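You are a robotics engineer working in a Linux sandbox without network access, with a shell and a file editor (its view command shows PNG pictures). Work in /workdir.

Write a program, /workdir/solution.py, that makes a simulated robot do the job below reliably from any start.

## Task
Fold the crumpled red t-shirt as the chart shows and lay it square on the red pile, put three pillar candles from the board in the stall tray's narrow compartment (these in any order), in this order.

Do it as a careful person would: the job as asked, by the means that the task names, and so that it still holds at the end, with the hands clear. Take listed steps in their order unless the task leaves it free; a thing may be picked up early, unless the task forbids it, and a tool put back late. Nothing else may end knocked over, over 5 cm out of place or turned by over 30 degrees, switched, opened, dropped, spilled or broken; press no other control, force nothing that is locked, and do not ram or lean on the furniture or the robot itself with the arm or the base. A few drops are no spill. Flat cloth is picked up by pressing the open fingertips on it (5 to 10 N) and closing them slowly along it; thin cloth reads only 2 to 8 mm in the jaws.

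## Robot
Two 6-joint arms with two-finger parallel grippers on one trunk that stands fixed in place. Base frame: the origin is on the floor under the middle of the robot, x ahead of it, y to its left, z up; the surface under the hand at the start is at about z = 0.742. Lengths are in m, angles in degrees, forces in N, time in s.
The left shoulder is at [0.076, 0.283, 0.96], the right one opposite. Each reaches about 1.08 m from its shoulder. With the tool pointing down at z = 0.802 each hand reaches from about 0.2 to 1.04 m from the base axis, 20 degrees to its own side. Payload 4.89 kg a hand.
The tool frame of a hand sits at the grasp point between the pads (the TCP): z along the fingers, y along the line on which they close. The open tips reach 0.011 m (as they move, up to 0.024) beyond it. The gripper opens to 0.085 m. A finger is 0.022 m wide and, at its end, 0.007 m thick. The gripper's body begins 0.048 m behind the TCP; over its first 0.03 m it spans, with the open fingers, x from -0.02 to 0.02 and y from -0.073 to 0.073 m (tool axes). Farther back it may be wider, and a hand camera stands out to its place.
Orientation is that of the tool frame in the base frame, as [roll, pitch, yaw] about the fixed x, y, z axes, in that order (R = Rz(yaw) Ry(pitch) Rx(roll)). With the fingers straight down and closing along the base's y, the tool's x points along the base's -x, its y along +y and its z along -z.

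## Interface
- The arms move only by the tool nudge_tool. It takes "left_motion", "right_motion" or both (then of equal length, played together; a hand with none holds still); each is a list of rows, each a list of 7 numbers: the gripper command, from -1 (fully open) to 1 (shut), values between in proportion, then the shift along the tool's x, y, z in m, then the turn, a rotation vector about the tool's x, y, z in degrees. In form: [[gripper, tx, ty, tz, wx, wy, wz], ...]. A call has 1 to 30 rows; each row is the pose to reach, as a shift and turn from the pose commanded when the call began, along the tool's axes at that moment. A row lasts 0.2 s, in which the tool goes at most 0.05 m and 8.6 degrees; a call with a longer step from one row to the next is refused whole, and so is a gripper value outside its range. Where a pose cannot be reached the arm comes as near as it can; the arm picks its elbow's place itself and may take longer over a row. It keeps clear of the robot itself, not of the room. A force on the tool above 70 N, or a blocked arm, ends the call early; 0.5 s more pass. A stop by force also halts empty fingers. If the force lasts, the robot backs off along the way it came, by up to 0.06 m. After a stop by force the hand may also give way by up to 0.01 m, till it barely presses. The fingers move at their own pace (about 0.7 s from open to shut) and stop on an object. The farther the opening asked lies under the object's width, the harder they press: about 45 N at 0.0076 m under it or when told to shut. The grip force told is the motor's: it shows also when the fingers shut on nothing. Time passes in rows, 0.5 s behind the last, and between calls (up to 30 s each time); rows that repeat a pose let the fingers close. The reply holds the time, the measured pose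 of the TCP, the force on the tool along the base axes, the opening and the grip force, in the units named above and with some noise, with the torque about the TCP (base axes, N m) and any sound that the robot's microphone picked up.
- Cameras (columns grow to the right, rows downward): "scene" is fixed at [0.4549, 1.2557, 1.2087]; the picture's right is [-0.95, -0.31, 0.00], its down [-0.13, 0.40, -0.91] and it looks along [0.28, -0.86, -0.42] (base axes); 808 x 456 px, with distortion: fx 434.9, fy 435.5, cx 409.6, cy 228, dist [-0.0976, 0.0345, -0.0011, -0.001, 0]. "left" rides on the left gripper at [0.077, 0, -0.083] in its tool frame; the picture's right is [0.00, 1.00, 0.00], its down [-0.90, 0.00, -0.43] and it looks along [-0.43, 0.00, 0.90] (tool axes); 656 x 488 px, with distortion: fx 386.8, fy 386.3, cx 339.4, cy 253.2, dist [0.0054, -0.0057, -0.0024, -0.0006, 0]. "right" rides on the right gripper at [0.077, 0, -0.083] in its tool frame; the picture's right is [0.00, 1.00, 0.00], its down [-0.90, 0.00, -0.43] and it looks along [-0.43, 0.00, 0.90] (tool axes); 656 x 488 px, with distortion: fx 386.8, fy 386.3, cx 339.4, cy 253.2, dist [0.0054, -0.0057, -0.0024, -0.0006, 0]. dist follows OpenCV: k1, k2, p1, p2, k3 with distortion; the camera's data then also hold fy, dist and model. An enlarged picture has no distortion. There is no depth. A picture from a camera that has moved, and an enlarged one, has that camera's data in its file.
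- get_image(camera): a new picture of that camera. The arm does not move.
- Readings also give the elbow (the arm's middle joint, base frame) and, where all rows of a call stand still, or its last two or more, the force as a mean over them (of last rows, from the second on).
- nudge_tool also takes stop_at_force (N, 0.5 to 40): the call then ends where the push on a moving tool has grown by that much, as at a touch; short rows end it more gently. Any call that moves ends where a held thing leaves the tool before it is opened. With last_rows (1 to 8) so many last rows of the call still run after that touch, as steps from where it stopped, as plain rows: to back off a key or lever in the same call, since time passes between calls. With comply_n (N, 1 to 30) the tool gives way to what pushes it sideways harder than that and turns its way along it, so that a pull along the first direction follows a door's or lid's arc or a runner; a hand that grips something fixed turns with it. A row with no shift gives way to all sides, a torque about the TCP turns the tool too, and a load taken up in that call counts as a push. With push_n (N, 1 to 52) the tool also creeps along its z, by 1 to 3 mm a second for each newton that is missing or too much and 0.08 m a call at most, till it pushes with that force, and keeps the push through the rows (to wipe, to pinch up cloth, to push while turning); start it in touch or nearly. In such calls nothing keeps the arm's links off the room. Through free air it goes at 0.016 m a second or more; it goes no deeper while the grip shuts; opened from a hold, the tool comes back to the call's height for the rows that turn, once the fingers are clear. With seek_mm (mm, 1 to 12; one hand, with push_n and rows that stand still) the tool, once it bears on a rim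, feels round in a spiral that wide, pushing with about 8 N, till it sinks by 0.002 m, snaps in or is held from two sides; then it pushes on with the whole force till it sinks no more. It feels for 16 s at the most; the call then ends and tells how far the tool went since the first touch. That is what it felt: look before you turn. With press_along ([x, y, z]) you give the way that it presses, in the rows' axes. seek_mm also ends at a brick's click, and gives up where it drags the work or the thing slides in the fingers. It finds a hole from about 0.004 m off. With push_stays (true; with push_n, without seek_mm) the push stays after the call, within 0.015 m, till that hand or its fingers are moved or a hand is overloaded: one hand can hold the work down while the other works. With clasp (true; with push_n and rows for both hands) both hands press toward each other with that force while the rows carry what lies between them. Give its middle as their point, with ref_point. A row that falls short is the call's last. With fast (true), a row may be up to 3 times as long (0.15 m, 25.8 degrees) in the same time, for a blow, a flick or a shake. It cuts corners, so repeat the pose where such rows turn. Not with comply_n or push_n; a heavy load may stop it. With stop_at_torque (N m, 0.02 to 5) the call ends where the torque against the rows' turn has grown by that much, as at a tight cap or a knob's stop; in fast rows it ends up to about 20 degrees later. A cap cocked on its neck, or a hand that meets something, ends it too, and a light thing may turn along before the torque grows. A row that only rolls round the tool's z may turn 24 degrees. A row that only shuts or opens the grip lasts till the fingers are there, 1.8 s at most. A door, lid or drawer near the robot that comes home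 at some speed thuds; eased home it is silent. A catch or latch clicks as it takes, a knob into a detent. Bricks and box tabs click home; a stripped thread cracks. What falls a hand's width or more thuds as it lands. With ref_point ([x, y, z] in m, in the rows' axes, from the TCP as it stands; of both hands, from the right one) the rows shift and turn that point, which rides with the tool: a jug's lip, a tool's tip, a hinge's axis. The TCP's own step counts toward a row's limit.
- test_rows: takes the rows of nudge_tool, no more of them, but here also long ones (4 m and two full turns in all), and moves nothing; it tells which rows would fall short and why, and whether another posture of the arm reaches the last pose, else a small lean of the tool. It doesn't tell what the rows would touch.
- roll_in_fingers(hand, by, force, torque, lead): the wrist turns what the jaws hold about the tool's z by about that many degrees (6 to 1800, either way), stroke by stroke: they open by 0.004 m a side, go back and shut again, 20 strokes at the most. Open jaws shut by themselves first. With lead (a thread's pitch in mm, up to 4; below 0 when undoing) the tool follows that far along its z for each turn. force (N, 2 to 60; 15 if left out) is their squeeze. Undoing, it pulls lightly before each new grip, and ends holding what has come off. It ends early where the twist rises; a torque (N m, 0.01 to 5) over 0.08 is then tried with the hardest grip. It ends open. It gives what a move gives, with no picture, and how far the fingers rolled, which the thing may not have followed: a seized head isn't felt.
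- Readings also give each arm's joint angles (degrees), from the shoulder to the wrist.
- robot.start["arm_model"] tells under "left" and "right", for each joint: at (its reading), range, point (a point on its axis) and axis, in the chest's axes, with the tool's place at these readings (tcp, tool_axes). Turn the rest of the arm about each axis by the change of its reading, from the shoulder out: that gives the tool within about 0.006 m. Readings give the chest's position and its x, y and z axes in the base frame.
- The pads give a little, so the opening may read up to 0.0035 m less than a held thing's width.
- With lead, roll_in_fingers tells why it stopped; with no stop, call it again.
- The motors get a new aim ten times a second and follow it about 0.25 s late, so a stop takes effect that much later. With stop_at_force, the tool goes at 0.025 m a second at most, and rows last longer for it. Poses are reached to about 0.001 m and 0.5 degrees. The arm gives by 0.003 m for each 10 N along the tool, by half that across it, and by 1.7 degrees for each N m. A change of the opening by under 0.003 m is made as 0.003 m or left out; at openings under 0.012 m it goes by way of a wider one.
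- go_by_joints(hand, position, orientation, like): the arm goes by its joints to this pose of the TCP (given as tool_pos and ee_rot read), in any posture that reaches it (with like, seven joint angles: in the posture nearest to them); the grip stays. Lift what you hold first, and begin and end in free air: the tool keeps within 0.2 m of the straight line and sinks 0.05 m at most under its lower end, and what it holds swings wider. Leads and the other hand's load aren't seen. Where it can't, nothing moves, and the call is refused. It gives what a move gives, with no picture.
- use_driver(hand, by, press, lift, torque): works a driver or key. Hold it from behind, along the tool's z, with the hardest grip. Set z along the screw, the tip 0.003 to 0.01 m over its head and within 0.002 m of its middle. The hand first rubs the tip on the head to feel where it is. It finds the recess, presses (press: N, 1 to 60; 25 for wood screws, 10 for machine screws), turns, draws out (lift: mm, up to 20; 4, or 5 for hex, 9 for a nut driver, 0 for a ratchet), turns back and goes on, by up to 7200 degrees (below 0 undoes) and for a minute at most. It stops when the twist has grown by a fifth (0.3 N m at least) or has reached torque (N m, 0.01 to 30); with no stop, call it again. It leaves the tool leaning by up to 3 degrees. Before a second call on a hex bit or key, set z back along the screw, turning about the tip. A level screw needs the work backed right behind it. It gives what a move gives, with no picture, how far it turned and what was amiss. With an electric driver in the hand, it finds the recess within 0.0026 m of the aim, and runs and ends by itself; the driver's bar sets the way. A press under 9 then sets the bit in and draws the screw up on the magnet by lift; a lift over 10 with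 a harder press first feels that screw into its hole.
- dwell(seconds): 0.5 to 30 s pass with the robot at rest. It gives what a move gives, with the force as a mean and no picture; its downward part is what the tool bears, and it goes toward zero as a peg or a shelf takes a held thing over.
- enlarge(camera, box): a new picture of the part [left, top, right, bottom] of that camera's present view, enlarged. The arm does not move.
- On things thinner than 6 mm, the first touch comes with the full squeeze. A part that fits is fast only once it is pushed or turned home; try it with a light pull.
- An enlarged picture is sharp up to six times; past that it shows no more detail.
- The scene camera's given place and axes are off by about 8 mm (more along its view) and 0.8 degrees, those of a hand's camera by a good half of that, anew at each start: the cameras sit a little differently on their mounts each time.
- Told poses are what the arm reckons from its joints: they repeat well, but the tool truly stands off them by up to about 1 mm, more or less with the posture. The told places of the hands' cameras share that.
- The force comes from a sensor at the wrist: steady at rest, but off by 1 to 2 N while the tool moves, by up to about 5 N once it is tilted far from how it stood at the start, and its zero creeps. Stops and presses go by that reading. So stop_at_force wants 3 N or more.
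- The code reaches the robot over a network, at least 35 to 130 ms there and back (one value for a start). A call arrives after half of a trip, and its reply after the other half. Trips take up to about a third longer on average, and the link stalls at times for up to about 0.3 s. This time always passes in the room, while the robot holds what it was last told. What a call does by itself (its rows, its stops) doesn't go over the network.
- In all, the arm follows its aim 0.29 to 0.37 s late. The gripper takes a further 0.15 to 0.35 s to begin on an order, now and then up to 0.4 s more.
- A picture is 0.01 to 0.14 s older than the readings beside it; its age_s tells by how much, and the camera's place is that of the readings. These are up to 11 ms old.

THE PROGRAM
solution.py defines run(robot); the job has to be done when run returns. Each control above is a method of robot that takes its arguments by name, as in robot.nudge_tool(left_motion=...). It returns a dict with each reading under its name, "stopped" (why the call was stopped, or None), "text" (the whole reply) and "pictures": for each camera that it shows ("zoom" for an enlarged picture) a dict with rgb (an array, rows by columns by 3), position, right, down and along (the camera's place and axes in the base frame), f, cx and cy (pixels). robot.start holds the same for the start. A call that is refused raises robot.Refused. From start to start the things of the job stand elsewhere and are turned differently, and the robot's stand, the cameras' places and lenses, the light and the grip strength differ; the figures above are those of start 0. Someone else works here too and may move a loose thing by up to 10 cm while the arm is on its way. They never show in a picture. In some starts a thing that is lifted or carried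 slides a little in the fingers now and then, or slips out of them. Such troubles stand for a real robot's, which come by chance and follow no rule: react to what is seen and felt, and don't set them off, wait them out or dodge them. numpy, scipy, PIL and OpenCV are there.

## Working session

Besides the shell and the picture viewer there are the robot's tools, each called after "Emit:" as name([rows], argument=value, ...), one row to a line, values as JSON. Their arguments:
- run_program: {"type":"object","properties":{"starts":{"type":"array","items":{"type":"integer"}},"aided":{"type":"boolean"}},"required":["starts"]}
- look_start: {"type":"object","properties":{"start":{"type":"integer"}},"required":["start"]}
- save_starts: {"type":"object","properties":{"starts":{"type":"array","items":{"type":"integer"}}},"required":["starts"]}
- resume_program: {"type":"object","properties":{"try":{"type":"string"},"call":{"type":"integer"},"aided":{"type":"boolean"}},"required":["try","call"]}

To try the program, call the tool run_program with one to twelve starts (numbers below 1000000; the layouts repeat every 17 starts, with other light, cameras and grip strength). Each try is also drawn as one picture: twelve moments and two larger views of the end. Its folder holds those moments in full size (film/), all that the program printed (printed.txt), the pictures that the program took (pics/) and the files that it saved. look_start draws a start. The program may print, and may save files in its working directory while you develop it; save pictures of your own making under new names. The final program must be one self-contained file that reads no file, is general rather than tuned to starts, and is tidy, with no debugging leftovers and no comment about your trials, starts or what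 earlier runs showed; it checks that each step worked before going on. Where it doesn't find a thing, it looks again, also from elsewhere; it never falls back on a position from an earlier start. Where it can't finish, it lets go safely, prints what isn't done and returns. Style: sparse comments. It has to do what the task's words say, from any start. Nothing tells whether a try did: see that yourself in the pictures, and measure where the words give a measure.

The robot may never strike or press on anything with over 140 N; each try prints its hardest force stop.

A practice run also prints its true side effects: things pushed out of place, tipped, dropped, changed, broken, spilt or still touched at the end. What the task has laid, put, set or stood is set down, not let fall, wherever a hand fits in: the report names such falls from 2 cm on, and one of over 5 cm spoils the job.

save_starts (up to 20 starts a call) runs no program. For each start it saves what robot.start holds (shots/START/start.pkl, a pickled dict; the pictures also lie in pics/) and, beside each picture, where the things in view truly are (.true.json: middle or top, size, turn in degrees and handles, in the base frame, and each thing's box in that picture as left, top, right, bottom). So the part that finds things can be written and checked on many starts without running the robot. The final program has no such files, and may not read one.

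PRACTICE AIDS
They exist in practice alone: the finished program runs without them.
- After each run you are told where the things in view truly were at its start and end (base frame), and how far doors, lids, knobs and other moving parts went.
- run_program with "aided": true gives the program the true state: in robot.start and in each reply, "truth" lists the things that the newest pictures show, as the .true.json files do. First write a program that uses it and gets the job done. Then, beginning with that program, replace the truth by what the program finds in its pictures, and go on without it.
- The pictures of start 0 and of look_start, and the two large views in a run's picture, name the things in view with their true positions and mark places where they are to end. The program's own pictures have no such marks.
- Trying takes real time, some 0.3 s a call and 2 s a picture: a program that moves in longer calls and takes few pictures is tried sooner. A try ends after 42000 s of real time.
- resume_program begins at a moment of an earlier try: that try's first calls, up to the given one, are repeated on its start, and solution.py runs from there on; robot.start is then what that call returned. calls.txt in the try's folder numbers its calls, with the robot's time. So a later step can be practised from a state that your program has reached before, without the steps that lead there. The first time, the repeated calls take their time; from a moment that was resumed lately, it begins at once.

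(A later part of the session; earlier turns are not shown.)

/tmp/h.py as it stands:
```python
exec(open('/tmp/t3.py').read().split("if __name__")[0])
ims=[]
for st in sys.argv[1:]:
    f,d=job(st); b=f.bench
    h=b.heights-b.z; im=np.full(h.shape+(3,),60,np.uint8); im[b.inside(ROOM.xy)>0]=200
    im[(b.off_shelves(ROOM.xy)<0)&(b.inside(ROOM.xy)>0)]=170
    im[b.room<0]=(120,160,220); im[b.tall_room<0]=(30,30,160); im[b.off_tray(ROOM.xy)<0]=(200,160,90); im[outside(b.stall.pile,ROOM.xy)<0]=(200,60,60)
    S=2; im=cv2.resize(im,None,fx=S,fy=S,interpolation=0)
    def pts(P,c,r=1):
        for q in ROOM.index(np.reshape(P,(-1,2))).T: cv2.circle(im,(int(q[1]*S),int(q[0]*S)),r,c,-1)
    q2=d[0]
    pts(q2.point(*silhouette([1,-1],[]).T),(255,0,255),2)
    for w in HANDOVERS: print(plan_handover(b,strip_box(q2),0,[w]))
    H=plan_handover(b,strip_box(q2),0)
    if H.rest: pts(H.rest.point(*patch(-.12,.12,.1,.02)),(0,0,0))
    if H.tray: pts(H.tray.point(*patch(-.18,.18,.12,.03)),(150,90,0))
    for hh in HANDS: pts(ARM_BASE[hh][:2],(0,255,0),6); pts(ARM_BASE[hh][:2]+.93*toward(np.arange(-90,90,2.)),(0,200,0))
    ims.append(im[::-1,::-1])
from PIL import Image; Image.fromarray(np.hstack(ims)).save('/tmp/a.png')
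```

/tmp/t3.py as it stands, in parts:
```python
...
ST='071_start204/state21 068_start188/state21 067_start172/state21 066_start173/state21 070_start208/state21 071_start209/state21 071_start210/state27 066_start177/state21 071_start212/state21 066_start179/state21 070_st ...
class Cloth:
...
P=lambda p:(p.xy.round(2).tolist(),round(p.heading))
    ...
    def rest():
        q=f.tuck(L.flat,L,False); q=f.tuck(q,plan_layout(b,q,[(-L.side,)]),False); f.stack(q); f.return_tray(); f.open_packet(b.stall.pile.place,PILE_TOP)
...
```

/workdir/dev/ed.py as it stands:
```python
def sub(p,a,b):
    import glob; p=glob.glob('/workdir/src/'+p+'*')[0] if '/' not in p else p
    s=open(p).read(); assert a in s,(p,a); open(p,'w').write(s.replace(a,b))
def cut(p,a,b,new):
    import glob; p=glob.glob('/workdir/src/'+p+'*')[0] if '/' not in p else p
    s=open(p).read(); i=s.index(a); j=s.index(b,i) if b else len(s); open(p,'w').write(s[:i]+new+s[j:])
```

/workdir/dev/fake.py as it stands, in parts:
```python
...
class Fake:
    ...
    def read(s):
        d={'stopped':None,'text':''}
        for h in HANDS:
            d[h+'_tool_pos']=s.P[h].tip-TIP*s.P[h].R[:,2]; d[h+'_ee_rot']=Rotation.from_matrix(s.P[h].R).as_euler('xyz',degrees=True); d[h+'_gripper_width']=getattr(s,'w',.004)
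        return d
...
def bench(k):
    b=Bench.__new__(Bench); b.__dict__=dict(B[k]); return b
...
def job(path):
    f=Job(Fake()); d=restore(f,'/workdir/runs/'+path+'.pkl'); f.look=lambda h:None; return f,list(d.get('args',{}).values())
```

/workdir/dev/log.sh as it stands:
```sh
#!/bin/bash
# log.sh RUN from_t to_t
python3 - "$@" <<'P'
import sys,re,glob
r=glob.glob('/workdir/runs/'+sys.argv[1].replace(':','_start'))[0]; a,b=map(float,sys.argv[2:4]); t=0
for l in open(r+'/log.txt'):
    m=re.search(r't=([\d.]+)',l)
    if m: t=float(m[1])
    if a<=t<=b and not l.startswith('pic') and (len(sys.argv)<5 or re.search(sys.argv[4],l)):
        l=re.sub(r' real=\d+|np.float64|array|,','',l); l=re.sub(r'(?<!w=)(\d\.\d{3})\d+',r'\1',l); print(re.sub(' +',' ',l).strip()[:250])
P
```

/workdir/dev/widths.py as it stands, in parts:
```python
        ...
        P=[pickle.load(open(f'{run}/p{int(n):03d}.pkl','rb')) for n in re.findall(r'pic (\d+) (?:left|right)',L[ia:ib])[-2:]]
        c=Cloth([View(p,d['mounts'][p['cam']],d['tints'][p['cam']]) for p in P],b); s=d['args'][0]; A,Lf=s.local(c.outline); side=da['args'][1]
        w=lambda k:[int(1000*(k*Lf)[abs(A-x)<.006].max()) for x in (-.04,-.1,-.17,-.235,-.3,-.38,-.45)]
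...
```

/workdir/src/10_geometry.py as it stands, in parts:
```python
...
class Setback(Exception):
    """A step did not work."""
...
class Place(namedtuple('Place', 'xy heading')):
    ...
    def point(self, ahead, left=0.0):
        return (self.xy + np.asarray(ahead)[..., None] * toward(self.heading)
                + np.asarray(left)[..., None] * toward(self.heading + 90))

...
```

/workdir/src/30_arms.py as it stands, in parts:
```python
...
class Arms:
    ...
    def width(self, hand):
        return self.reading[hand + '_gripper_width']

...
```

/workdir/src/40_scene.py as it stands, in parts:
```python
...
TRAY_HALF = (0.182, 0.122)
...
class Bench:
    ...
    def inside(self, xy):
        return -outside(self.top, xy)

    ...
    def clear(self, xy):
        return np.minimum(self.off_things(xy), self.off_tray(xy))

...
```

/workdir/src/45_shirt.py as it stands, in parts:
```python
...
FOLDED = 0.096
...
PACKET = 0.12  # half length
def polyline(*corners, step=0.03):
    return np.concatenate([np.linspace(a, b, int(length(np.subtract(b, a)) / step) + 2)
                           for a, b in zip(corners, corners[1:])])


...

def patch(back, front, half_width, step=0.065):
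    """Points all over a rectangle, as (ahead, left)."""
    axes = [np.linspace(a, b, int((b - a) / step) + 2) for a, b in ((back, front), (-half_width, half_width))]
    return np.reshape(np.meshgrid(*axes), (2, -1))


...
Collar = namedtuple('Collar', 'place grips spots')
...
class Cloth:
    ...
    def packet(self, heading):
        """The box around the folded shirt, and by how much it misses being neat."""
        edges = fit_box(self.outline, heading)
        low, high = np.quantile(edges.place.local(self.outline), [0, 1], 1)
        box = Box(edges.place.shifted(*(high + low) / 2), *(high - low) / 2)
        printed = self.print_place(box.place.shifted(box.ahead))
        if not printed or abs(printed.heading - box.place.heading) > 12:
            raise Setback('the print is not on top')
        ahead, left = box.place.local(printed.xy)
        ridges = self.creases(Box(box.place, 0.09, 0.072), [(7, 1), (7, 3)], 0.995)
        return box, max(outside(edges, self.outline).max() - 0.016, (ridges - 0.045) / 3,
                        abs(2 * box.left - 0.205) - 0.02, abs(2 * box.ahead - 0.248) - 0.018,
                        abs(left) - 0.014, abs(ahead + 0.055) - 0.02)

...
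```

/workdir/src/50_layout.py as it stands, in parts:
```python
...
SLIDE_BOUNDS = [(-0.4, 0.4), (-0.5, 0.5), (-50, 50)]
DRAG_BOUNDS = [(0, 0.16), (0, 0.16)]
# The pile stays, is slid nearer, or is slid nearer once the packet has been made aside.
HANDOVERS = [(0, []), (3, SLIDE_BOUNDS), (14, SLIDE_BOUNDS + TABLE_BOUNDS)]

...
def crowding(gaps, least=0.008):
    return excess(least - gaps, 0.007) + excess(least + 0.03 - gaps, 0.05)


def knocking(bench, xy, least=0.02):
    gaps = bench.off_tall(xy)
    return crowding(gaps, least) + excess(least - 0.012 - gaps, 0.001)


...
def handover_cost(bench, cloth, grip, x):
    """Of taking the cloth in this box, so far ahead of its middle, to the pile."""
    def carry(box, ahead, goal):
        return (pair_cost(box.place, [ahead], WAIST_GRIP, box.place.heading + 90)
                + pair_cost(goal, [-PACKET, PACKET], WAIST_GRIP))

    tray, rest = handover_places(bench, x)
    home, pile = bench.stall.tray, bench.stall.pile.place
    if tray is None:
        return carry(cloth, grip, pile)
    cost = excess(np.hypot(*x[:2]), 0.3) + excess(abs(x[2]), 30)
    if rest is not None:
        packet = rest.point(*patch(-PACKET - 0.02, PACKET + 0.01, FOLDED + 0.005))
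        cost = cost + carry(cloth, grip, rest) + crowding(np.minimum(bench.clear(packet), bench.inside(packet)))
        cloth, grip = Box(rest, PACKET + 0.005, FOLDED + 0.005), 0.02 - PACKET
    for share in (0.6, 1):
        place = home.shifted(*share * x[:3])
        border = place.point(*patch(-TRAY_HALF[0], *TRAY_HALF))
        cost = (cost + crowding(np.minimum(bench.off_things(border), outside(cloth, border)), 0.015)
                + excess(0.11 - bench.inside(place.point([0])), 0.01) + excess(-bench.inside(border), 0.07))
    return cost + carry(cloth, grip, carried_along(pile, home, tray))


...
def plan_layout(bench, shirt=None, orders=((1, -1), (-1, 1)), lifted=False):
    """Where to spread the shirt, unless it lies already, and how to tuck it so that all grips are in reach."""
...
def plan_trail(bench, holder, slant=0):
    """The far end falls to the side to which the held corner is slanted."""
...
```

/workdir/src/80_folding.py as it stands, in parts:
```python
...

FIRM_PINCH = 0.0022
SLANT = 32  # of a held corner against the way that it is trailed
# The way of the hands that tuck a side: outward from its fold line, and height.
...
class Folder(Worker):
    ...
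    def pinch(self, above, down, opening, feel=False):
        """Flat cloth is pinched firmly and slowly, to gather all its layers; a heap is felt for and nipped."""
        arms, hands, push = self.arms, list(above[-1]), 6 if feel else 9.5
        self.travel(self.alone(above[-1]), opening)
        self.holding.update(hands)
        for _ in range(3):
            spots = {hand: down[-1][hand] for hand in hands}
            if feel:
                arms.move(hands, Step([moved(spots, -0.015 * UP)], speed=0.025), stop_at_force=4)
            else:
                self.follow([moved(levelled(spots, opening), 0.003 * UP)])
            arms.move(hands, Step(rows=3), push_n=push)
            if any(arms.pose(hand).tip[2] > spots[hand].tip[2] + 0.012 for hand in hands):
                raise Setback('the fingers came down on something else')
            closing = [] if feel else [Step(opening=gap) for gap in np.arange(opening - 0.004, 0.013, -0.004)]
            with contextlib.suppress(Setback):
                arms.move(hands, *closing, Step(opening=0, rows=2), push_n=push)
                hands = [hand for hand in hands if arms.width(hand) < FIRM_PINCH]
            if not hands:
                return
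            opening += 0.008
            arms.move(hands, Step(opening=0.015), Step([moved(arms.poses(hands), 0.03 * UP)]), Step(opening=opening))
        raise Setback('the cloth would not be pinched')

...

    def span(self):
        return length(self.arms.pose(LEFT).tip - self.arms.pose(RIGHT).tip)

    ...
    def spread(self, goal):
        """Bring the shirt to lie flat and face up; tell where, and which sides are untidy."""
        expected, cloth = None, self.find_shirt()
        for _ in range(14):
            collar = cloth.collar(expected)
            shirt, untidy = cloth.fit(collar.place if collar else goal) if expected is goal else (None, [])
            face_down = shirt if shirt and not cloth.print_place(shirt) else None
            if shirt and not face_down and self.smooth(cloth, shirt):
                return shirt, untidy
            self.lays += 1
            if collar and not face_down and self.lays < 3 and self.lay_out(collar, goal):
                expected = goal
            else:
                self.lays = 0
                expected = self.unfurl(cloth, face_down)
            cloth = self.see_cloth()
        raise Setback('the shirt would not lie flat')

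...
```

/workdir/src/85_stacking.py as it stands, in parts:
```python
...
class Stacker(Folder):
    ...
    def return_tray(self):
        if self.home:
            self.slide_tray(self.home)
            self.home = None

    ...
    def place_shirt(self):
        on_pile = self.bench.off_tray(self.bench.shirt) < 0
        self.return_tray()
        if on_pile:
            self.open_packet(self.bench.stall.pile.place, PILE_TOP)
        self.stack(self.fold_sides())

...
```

View /tmp/a.png

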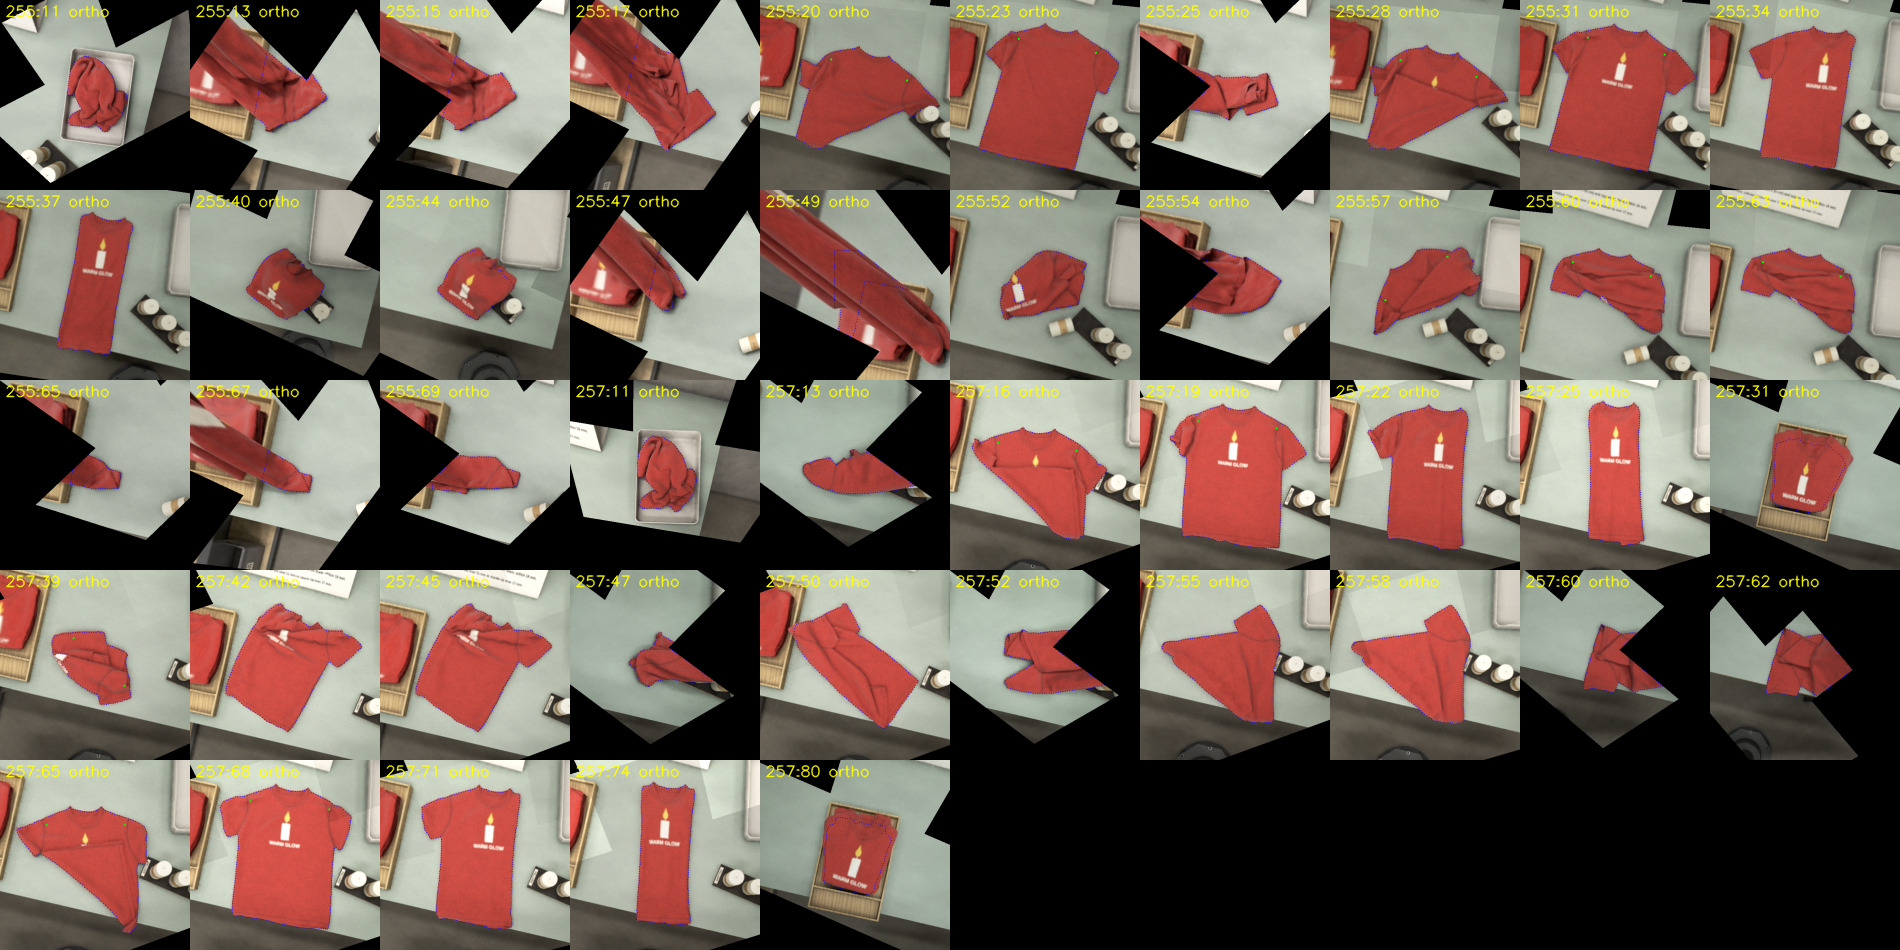

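```bash
cd /workdir && sed -i "s/d\['args'\]\[0\]/d[0]/" /tmp/h.py && python3 /tmp/h.py 075_start255/state114 073_start221/state181 075_start263/state115
```

```text
Handover(cost=np.float64(2392.648342537521), tray=None, rest=None)
Handover(cost=np.float64(161.50837170613806), tray=Place(xy=array([0.6306, 0.4385]), heading=np.float64(-10.827302976309296)), rest=None)
Handover(cost=np.float64(27.945660178029673), tray=Place(xy=array([0.7188, 0.4172]), heading=np.float64(-34.525417269231674)), rest=Place(xy=array([0.6359, 0.1542]), heading=np.float64(-40.94587889765297)))
Handover(cost=np.float64(2415.622734513619), tray=None, rest=None)
Handover(cost=np.float64(193.08753349930353), tray=Place(xy=array([0.6203, 0.4521]), heading=np.float64(-7.223961572547979)), rest=None)
Handover(cost=np.float64(25.062590290541), tray=Place(xy=array([0.6396, 0.4764]), heading=np.float64(-28.36623847847401)), rest=Place(xy=array([0.8703, 0.2268]), heading=np.float64(-29.16400029352071)))
Handover(cost=np.float64(1853.3519224605518), tray=None, rest=None)
Handover(cost=np.float64(93.66652021864536), tray=Place(xy=array([0.4796, 0.6313]), heading=np.float64(-23.22016340434758)), rest=None)
Handover(cost=np.float64(18.739190714026726), tray=Place(xy=array([0.5398, 0.5291]), heading=np.float64(-19.28822413780012)), rest=Place(xy=array([0.5626, 0.2706]), heading=np.float64(-19.287655764298496)))
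```

View /tmp/a.png

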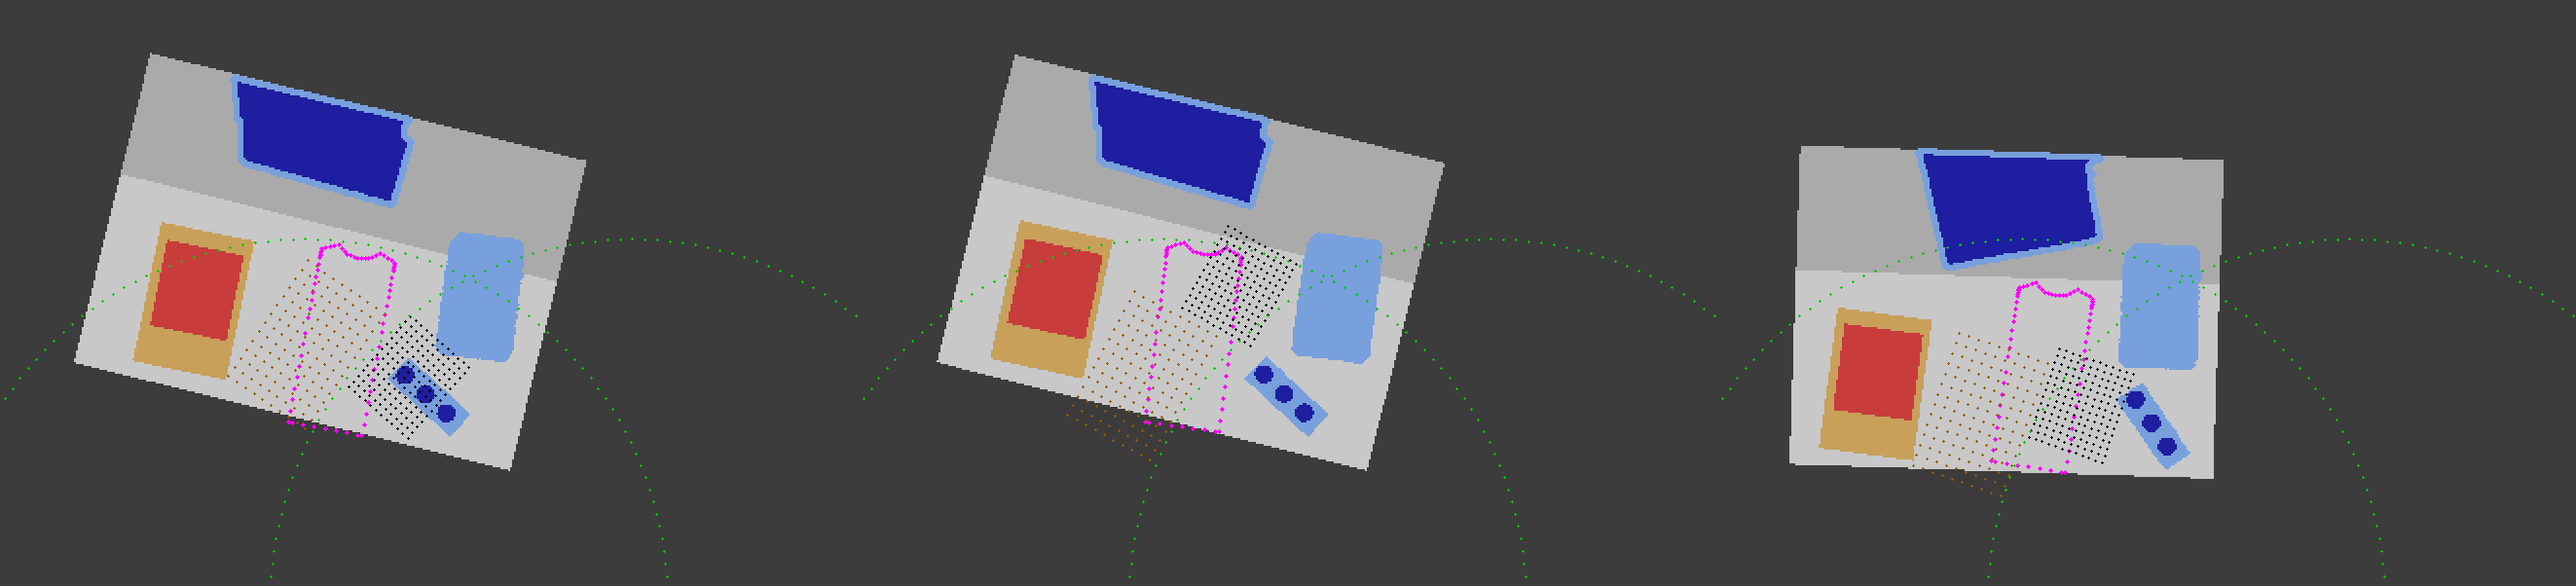

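```bash
cd /workdir && python3 - <<'E'
exec(open('dev/ed.py').read())
sub('50',"""        packet = rest.point(*patch(-PACKET - 0.02, PACKET + 0.01, FOLDED + 0.005))
        cost = cost + carry(cloth, grip, rest) + crowding(np.minimum(bench.clear(packet), bench.inside(packet)))
""","""        packet = rest.point(*patch(-PACKET - 0.02, PACKET + 0.01, FOLDED + 0.005, 0.03))
        cost = (cost + carry(cloth, grip, rest) + knocking(bench, packet)
                + crowding(np.minimum(bench.clear(packet), bench.inside(packet))))
""")
sub('50',"border = place.point(*patch(-TRAY_HALF[0], *TRAY_HALF))","border = place.point(*TRAY_BORDER.T)")
sub('50',"DRAG_BOUNDS = [(0, 0.16), (0, 0.16)]\n","DRAG_BOUNDS = [(0, 0.16), (0, 0.16)]\nTRAY_BORDER = polyline(*np.multiply(TRAY_HALF, [(1, 1), (-1, 1), (-1, -1), (1, -1), (1, 1)]), step=0.035)\n")
E
cat dev/load.py | head -20; time python3 /tmp/h.py 075_start255/state114 073_start221/state181 075_start263/state115
```

```text
import glob,pickle,sys,os,time,re,json
for _f in sorted(glob.glob('/workdir/src/*.py')): exec(compile(open(_f).read(),_f,'exec'))
np.set_printoptions(precision=4, suppress=True, linewidth=200)
def pics(run): return [pickle.load(open(f,'rb')) for f in sorted(glob.glob(run+'/p[0-9]*.pkl'))]
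def runs(*pat): return sorted([r for p in pat for r in glob.glob(f'/workdir/runs/{p}'+('' if '_' in p else '_*'))],key=lambda r:int(r.split('start')[-1]))
def truth(P):
    T={}
    for p in P:
        for t in p.get('truth') or []:
            L=T.setdefault(t['name'],[]); k=t.get('centre',t.get('top'))
            if not any(np.allclose(k,u.get('centre',u.get('top')),atol=.003) for u in L): L.append(t)
    return T
def sheet(ims,cols,f='/tmp/a.png'):
    H=max(i.shape[0] for i in ims); W=max(i.shape[1] for i in ims)
    ims=[np.pad(np.clip(i,0,255).astype(np.uint8),((0,H-i.shape[0]),(0,W-i.shape[1]),(0,0))) for i in ims]
    while len(ims)%cols: ims.append(ims[0]*0)
    cv2.imwrite(f,np.vstack([np.hstack(ims[j:j+cols]) for j in range(0,len(ims),cols)])[:,:,::-1])
def upright(im,label=''):
    im=np.ascontiguousarray(np.clip(im,0,255)[::-1,::-1].astype(np.uint8)); cv2.putText(im,str(label),(3,15),0,.5,(255,255,0),1,cv2.LINE_AA); return im
Handover(cost=np.float64(2392.648342537521), tray=None, rest=None)
Handover(cost=np.float64(189.57801553330165), tray=Place(xy=array([0.6261, 0.5813]), heading=np.float64(-30.961938977750833)), rest=None)
Handover(cost=np.float64(22.27672682451796), tray=Place(xy=array([0.6508, 0.4714]), heading=np.float64(-28.764209427596)), rest=Place(xy=array([0.8746, 0.2109]), heading=np.float64(-28.764209577111703)))
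Handover(cost=np.float64(2415.622734513619), tray=None, rest=None)
Handover(cost=np.float64(234.43460451928465), tray=Place(xy=array([0.619, 0.593]), heading=np.float64(-30.27151914396122)), rest=None)
Handover(cost=np.float64(22.91642487455742), tray=Place(xy=array([0.655 , 0.4807]), heading=np.float64(-31.89002185021647)), rest=Place(xy=array([0.8743, 0.2243]), heading=np.float64(-31.890021368711984)))
Handover(cost=np.float64(1853.3519224605518), tray=None, rest=None)
Handover(cost=np.float64(93.66652020623772), tray=Place(xy=array([0.4795, 0.6313]), heading=np.float64(-23.220023120774442)), rest=None)
Handover(cost=np.float64(20.66844138503845), tray=Place(xy=array([0.5334, 0.5583]), heading=np.float64(-27.353231335221295)), rest=Place(xy=array([0.7779, 0.307 ]), heading=np.float64(-18.407500935368635)))
real	0m9.048s
user	0m8.605s
sys	0m0.193s
```

View /tmp/a.png

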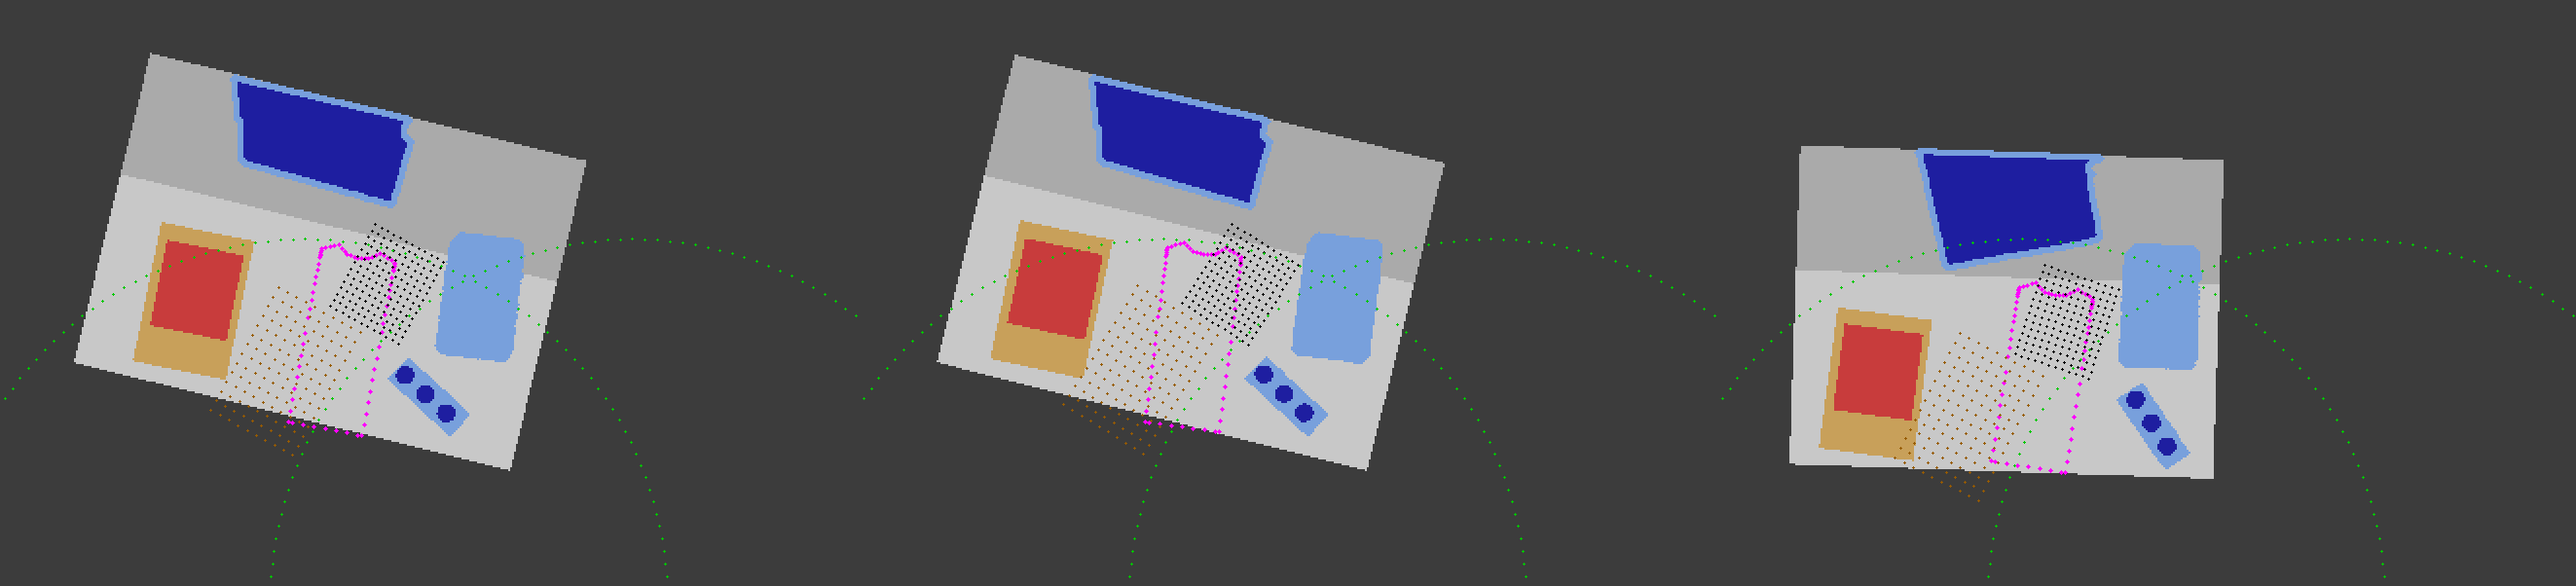

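```bash
cd /workdir && cat > /tmp/pl.py <<'E'
exec(open('/tmp/t3.py').read().split("if __name__")[0])
for k in map(int,sys.argv[1:]):
    f,_=job(ST[k]); b=f.bench
    for st in (.065,.045):
        patch.__defaults__=(st,)
        t=time.process_time(); L=plan_layout(b); t1=time.process_time(); T=[plan_trail(b,h,-32) for h in HANDS]
        print(k,st,'%.1fs %.1fs'%(t1-t,time.process_time()-t1),'%.1f'%L.cost,P(L.flat),L.side,L.drags.round(2),[('%.1f'%c,P(p)) for c,p in T])
E
(python3 /tmp/pl.py 0 1 2 3 & python3 /tmp/pl.py 8 4 5 6 & python3 /tmp/pl.py 7 9 10 11 & python3 /tmp/pl.py 12 13 14 15 16; wait) | sort -n -s -k1,1; dev/log.sh 075:264 552 590 | cut -c1-200; dev/log.sh 075:270 609 650 | cut -c1-200
```

```text
0 0.065 17.8s 0.4s 26.3 ([0.98, 0.31], -11) -1 [0.01 0.04] [('2.8', ([0.64, 0.39], 44)), ('21.9', ([0.66, -0.07], -151))]
0 0.045 23.7s 0.5s 27.2 ([0.97, 0.31], -12) -1 [0.01 0.05] [('2.8', ([0.63, 0.37], 37)), ('23.4', ([0.65, -0.07], -153))]
1 0.065 8.1s 0.4s 3.4 ([0.88, 0.03], 1) 1 [0. 0.] [('0.0', ([0.68, 0.02], 90)), ('0.0', ([0.72, 0.02], -90))]
1 0.045 11.2s 0.6s 3.4 ([0.88, 0.03], 1) 1 [0. 0.] [('0.0', ([0.68, 0.0], 90)), ('0.0', ([0.71, 0.04], -90))]
2 0.065 8.0s 0.4s 6.5 ([1.02, -0.2], -6) -1 [0.03 0.01] [('0.1', ([0.69, -0.11], 78)), ('0.1', ([0.79, -0.12], -101))]
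2 0.045 11.2s 0.6s 6.5 ([1.02, -0.2], -7) -1 [0.03 0.01] [('0.1', ([0.69, -0.11], 78)), ('0.1', ([0.79, -0.12], -100))]
3 0.065 7.9s 0.4s 4.2 ([0.87, 0.1], 9) -1 [0.   0.02] [('0.0', ([0.56, 0.1], 90)), ('0.0', ([0.61, 0.11], -90))]
3 0.045 10.8s 0.5s 4.2 ([0.87, 0.1], 9) -1 [0.   0.02] [('0.0', ([0.57, 0.1], 90)), ('0.0', ([0.62, 0.11], -90))]
4 0.065 8.1s 0.4s 3.6 ([0.87, 0.01], -18) 1 [0. 0.] [('0.0', ([0.67, 0.04], 90)), ('0.0', ([0.72, 0.04], -90))]
4 0.045 11.0s 0.5s 3.6 ([0.87, 0.01], -18) 1 [0. 0.] [('0.0', ([0.67, 0.04], 90)), ('0.0', ([0.72, 0.04], -90))]
5 0.065 7.8s 0.4s 4.8 ([0.87, -0.15], -44) -1 [0.02 0.02] [('0.0', ([0.68, -0.06], 90)), ('0.0', ([0.75, -0.06], -90))]
5 0.045 11.2s 0.5s 4.8 ([0.87, -0.15], -43) -1 [0.02 0.01] [('0.0', ([0.68, -0.05], 90)), ('0.0', ([0.77, -0.03], -90))]
6 0.065 7.7s 0.4s 4.4 ([0.88, -0.01], -32) -1 [0.05 0.04] [('0.0', ([0.63, 0.09], 90)), ('0.0', ([0.67, 0.09], -87))]
6 0.045 10.6s 0.5s 4.4 ([0.88, -0.01], -32) -1 [0.05 0.04] [('0.0', ([0.63, 0.09], 90)), ('0.0', ([0.67, 0.09], -87))]
7 0.065 8.0s 0.4s 3.5 ([0.85, 0.0], 1) -1 [0. 0.] [('0.0', ([0.69, -0.01], 90)), ('0.0', ([0.72, -0.01], -90))]
7 0.045 11.3s 0.5s 3.4 ([0.86, 0.02], 3) 1 [0. 0.] [('0.0', ([0.65, -0.02], 90)), ('0.0', ([0.71, -0.01], -90))]
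8 0.065 17.7s 0.4s 23.2 ([0.87, 0.36], -12) -1 [0.03 0.07] [('1.2', ([0.52, 0.39], 59)), ('36.1', ([0.71, 0.23], -47))]
8 0.045 23.9s 0.6s 23.2 ([0.87, 0.36], -12) -1 [0.03 0.07] [('1.2', ([0.52, 0.39], 59)), ('39.6', ([0.69, 0.25], -41))]
9 0.065 8.2s 0.4s 4.3 ([0.99, -0.25], -12) -1 [0.01 0.01] [('0.8', ([0.72, -0.17], 54)), ('0.0', ([0.76, -0.19], -89))]
9 0.045 11.4s 0.6s 4.4 ([0.99, -0.25], -12) -1 [0.01 0.01] [('0.8', ([0.72, -0.17], 54)), ('0.0', ([0.76, -0.19], -89))]
10 0.065 8.2s 0.4s 4.8 ([0.91, -0.13], -33) -1 [0.02 0.01] [('0.0', ([0.69, 0.01], 90)), ('0.0', ([0.77, -0.03], -90))]
10 0.045 11.3s 0.5s 4.8 ([0.9, -0.14], -37) -1 [0.02 0.01] [('0.0', ([0.69, -0.03], 90)), ('0.0', ([0.78, -0.04], -90))]
11 0.065 7.8s 0.4s 4.8 ([0.94, -0.03], -14) 1 [0. 0.] [('0.0', ([0.68, 0.02], 90)), ('0.0', ([0.73, 0.01], -90))]
11 0.045 11.1s 0.5s 4.8 ([0.94, -0.03], -16) -1 [0.01 0.02] [('0.0', ([0.69, 0.01], 90)), ('0.0', ([0.72, 0.02], -90))]
12 0.065 2.8s 0.4s 2.0 ([0.84, -0.02], -4) 1 [0.   0.02] [('0.0', ([0.54, 0.05], 90)), ('0.0', ([0.64, 0.05], -90))]
12 0.045 4.0s 0.5s 2.0 ([0.84, -0.02], -4) 1 [0.01 0.03] [('0.0', ([0.56, 0.05], 90)), ('0.0', ([0.67, 0.04], -90))]
13 0.065 8.0s 0.4s 3.6 ([0.88, 0.05], 1) 1 [0. 0.] [('0.0', ([0.67, 0.02], 90)), ('0.0', ([0.72, 0.02], -90))]
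13 0.045 11.2s 0.6s 3.6 ([0.88, 0.05], 1) 1 [0. 0.] [('0.0', ([0.67, 0.03], 90)), ('0.0', ([0.73, 0.0], -90))]
14 0.065 8.2s 0.4s 5.2 ([0.97, -0.03], -7) -1 [0.02 0.02] [('0.0', ([0.65, 0.05], 90)), ('0.1', ([0.82, -0.02], -76))]
14 0.045 11.4s 0.6s 5.2 ([0.97, -0.03], -7) -1 [0.02 0.02] [('0.0', ([0.65, 0.05], 90)), ('0.1', ([0.83, -0.03], -76))]
15 0.065 8.1s 0.4s 5.3 ([1.02, -0.2], -10) -1 [0.01 0.  ] [('0.9', ([0.66, -0.11], 79)), ('0.2', ([0.81, -0.15], -74))]
15 0.045 10.9s 0.5s 5.3 ([1.02, -0.19], -10) -1 [0.01 0.01] [('1.0', ([0.66, -0.11], 81)), ('0.2', ([0.81, -0.15], -74))]
16 0.065 8.0s 0.4s 3.8 ([0.83, 0.04], 7) 1 [0.   0.01] [('0.0', ([0.54, 0.01], 90)), ('0.0', ([0.64, 0.06], -90))]
16 0.045 10.9s 0.5s 3.8 ([0.84, -0.0], 0) -1 [0.01 0.02] [('0.0', ([0.54, 0.03], 90)), ('0.0', ([0.61, -0.01], -90))]
[see_cloth/overlook/travel] t=552.1 l: p=[0.370 0.480 1.174] F=[0.7 0.3 -0.4] w=0.0853 r: p=[0.745 -0.175 1.233] F=[-0.3 0.3 0.5] w=0.0853
collar 3.8 Collar(place=Place(xy=([ 0.616 -0.369]) heading=(-100.880)) grips=([[ 0.76 -0.329]
[ 0.534 -0.303]]) spots=([[-0.062 0.14 ]
[-0.044 -0.099]]))
expected collar 3.8 [-0.24 -0.207] -88
STEP lay_out call 171 t=552.1 Place(xy=([ 0.986 -0.249]) heading=(-11.740))
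route l: yaw -37 leans [30 30 40 36 20 10 32 32 32 32 32 32] r: yaw -7 leans [20 20 22 0 0 0 30 30 30 30 30 20]
[lay_out/pinch/travel] t=560.3 l: p=[0.751 -0.320 0.830] F=[0.4 1.2 -1.5] w=0.0296 r: p=[0.527 -0.300 0.831] F=[-0.7 1.2 0.4] w=0.0296
[lay_out/pinch/follow] t=561.5 l: p=[0.751 -0.321 0.770] F=[0.3 0.9 -1.4] w=0.0296 r: p=[0.526 -0.301 0.77] F=[0.5 0.1 0.3] w=0.0296
[spread/lay_out/pinch] t=562.8 l: p=[0.754 -0.325 0.767] F=[-1.03 2.03 4.54] w=0.0299 r: p=[0.527 -0.301 0.767] F=[-1.92 0.38 6.94] w=0.0304
[spread/lay_out/pinch] t=570.5 l: p=[0.755 -0.326 0.768] F=[-0.66 0.37 10.38] w=0.0029 r: p=[0.528 -0.300 0.768] F=[0.24 1.88 10.33] w=0.0067
[spread/lay_out/follow] t=571.9 l: p=[0.755 -0.297 0.882] F=[0.2 1.1 -2.0] w=0.0029 r: p=[0.527 -0.277 0.888] F=[-0.8 0.2 0.6] w=0.0 stopped in row 4 (right hand): the held thing left the tool; the co
NOTE stopped in row 4 (right hand): the held thing left the tool; the commanded pose is now the measured one ['place_shirt' 'fold_sides' 'spread' 'traced' 'lay_out' 'follow' 'move'] t=571.9
[let_go/let_go] t=573.7 r: p=[0.526 -0.277 0.923] F=[0.1 0.1 0.9] w=0.0249
route l: yaw -19 leans [64 64 50 22 14]
[lay_aside/sweep/travel] t=577.4 l: p=[0.687 -0.228 1.430] F=[-0.8 0.4 -3.5] w=0.0029 r: p=[0.369 -0.480 1.174] F=[-0.8 0.4 -0.5] w=0.0249
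[lay_aside/sweep/follow] t=582.9 l: p=[0.811 -0.046 0.805] F=[0.5 0.5 -1.1] w=0.0029
[let_go/let_go] t=585.1 l: p=[0.811 -0.045 0.923] F=[0.9 0.9 -1.2] w=0.0275
[see_cloth/overlook/travel] t=609.0 l: p=[0.370 0.480 1.174] F=[0.6 -0.1 -0.1] w=0.0852 r: p=[0.734 -0.139 1.229] F=[-0.2 0.4 -0.2] w=0.0852
collar 2.3 Collar(place=Place(xy=([ 0.67 -0.338]) heading=(-89.070)) grips=([[ 0.806 -0.275]
[ 0.575 -0.292]]) spots=([[-0.062 0.14 ]
[-0.044 -0.099]]))
expected collar 2.3 [-0.192 -0.213] -75
STEP lay_out call 195 t=609.0 Place(xy=([ 1.02 -0.195]) heading=(-9.901))
route l: yaw -26 leans [30 30 40 28 20 10 32 32 32 32 32 32] r: yaw 4 leans [10 10 14 0 0 0 30 30 30 30 30 20]
[lay_out/pinch/travel] t=618.5 l: p=[0.794 -0.269 0.835] F=[1.0 0.4 0.5] w=0.0304 r: p=[0.570 -0.291 0.836] F=[0.2 0.8 0.0] w=0.0299
[lay_out/pinch/follow] t=620.7 l: p=[0.794 -0.269 0.772] F=[0.9 0.0 1.2] w=0.0304 r: p=[0.571 -0.292 0.771] F=[0.7 0.8 0.4] w=0.0299
[spread/lay_out/pinch] t=622.4 l: p=[0.798 -0.271 0.770] F=[-0.28 1.43 6.73] w=0.0308 r: p=[0.572 -0.291 0.769] F=[-1.28 0.55 7.91] w=0.0304
[spread/lay_out/pinch] t=631.0 l: p=[0.8 -0.271 0.770] F=[0.42 2.39 10.53] w=0.0041 r: p=[0.572 -0.291 0.770] F=[0.3 1.73 9.73] w=0.0048
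[spread/lay_out/follow] t=632.8 l: p=[0.794 -0.238 0.922] F=[0.8 0.6 0.3] w=0.0024 r: p=[0.567 -0.265 0.928] F=[-0.9 0.2 0.2] w=0.0 stopped in row 5 (right hand): the held thing left the tool; the com
NOTE stopped in row 5 (right hand): the held thing left the tool; the commanded pose is now the measured one ['place_shirt' 'fold_sides' 'spread' 'traced' 'lay_out' 'follow' 'move'] t=632.8
[let_go/let_go] t=634.6 r: p=[0.567 -0.265 0.928] F=[-0.75 0.23 -0.08] w=0.0248
route l: yaw -19 leans [64 64 50 22 14]
[lay_aside/sweep/travel] t=638.4 l: p=[0.732 -0.180 1.433] F=[1.4 0.8 0.0] w=0.002 r: p=[0.368 -0.479 1.174] F=[0.6 0.5 -0.6] w=0.0248
[lay_aside/sweep/follow] t=644.2 l: p=[0.765 0.031 0.806] F=[0.2 -0.9 0.5] w=0.002
[let_go/let_go] t=646.2 l: p=[0.765 0.031 0.925] F=[0.7 0.6 0.8] w=0.0269
```

```bash
cd /workdir && ASP=1 python3 dev/sheet.py '075_start2[67][048]' 13 150 ortho
```

```text
(no output)
```

View /tmp/a.png

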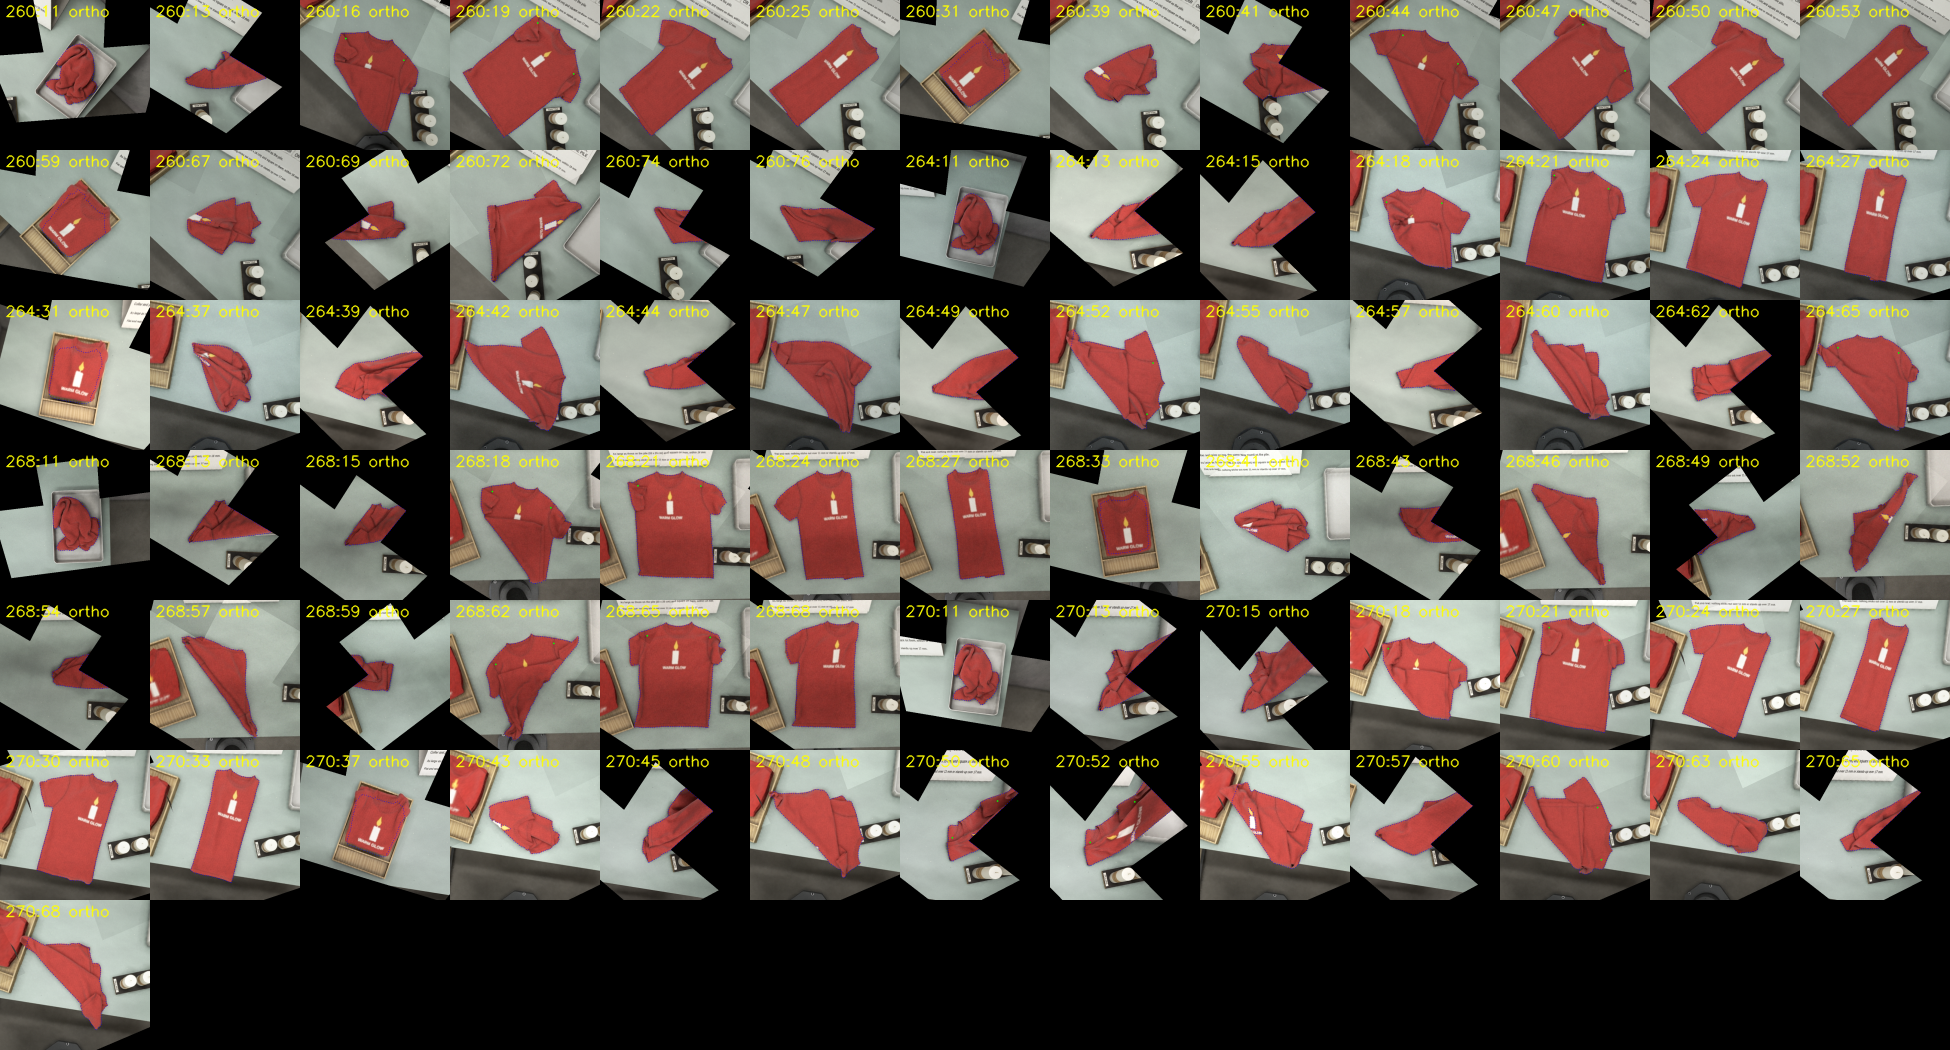

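```bash
cd /workdir && python3 - <<'E'
exec(open('dev/ed.py').read())
sub('45',"def patch(back, front, half_width, step=0.065):","def patch(back, front, half_width, step=0.045):")
sub('45',"abs(2 * box.left - 0.205) - 0.02,","abs(2 * box.left - 0.207) - 0.022,")
sub('80',"""        for _ in range(3):
            spots = {hand""","""        for least in (FIRM_PINCH, FIRM_PINCH, FIRM_PINCH / 2):
            spots = {hand""")
sub('80',"if arms.width(hand) < FIRM_PINCH]","if arms.width(hand) < least]")
sub('80',"FIRM_PINCH = 0.0022\n","PATIENCE = 2400  # seconds for the shirt\nFIRM_PINCH = 0.0022\n")
sub('80',"""    def span(self):""","""    def check_time(self):
        if self.arms.reading['time'] > PATIENCE:
            raise Setback('the shirt took too long')

    def span(self):""")
sub('80',"""                self.lays = 0
                expected""","""                self.lays = 0
                self.check_time()
                expected""")
sub('85',"""        self.return_tray()
        if on_pile:""","""        self.return_tray()
        self.check_time()
        if on_pile:""")
E
cat > /tmp/s.py <<'E'
import glob,re
for r in sorted(glob.glob('/workdir/runs/0[67][0-9]_*')):
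    try: L=open(r+'/log.txt').read().split('\n')
    except: continue
    if r.split('/')[-1][:3]<'064': continue
    ev=[];h=None;pic=0
    for l in L:
        m=re.search(r'collar [-\d.]+ Collar.*heading=np.float64\(([-\d.]+)',l)
        if m: h=float(m[1])
        elif re.search(r'^  collar .*None',l): h=None
        if l.startswith('pic'): pic=l.split()[1]
        if l.startswith('STEP lay_out'):
            g=float(re.search(r'heading=(?:np.float64\()?([-\d.]+)',l)[1]); ev.append(('lay',None if h is None else round(h-g),pic))
        elif l.startswith('STEP'): ev.append((l.split()[1],))
        elif l.startswith('NOTE'): ev.append((l[:50],))
        elif l.startswith('flat (array'): ev.append(('FLAT',))
    for i,e in enumerate(ev):
        if e[0]=='lay' and e[1] is not None and abs(e[1])>50: print(r.split('/')[-1],e,ev[i+1:i+3])
E
python3 /tmp/s.py
```

```text
071_start204 ('lay', 82, '39') [('unfurl',), ('draw',)]
071_start209 ('lay', -75, '25') [('FLAT',), ('unfurl',)]
073_start230 ('lay', -76, '42') [('FLAT',), ('FLAT',)]
075_start256 ('lay', -97, '45') [('FLAT',), ('tuck',)]
075_start264 ('lay', -89, '51') [('NOTE stopped in row 4 (right hand): the held thing',), ('unfurl',)]
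075_start270 ('lay', -90, '47') [('unfurl',), ('draw',)]
075_start270 ('lay', -79, '59') [('NOTE stopped in row 5 (right hand): the held thing',), ('unfurl',)]
075_start271 ('lay', 105, '45') [('FLAT',), ('unfurl',)]
```

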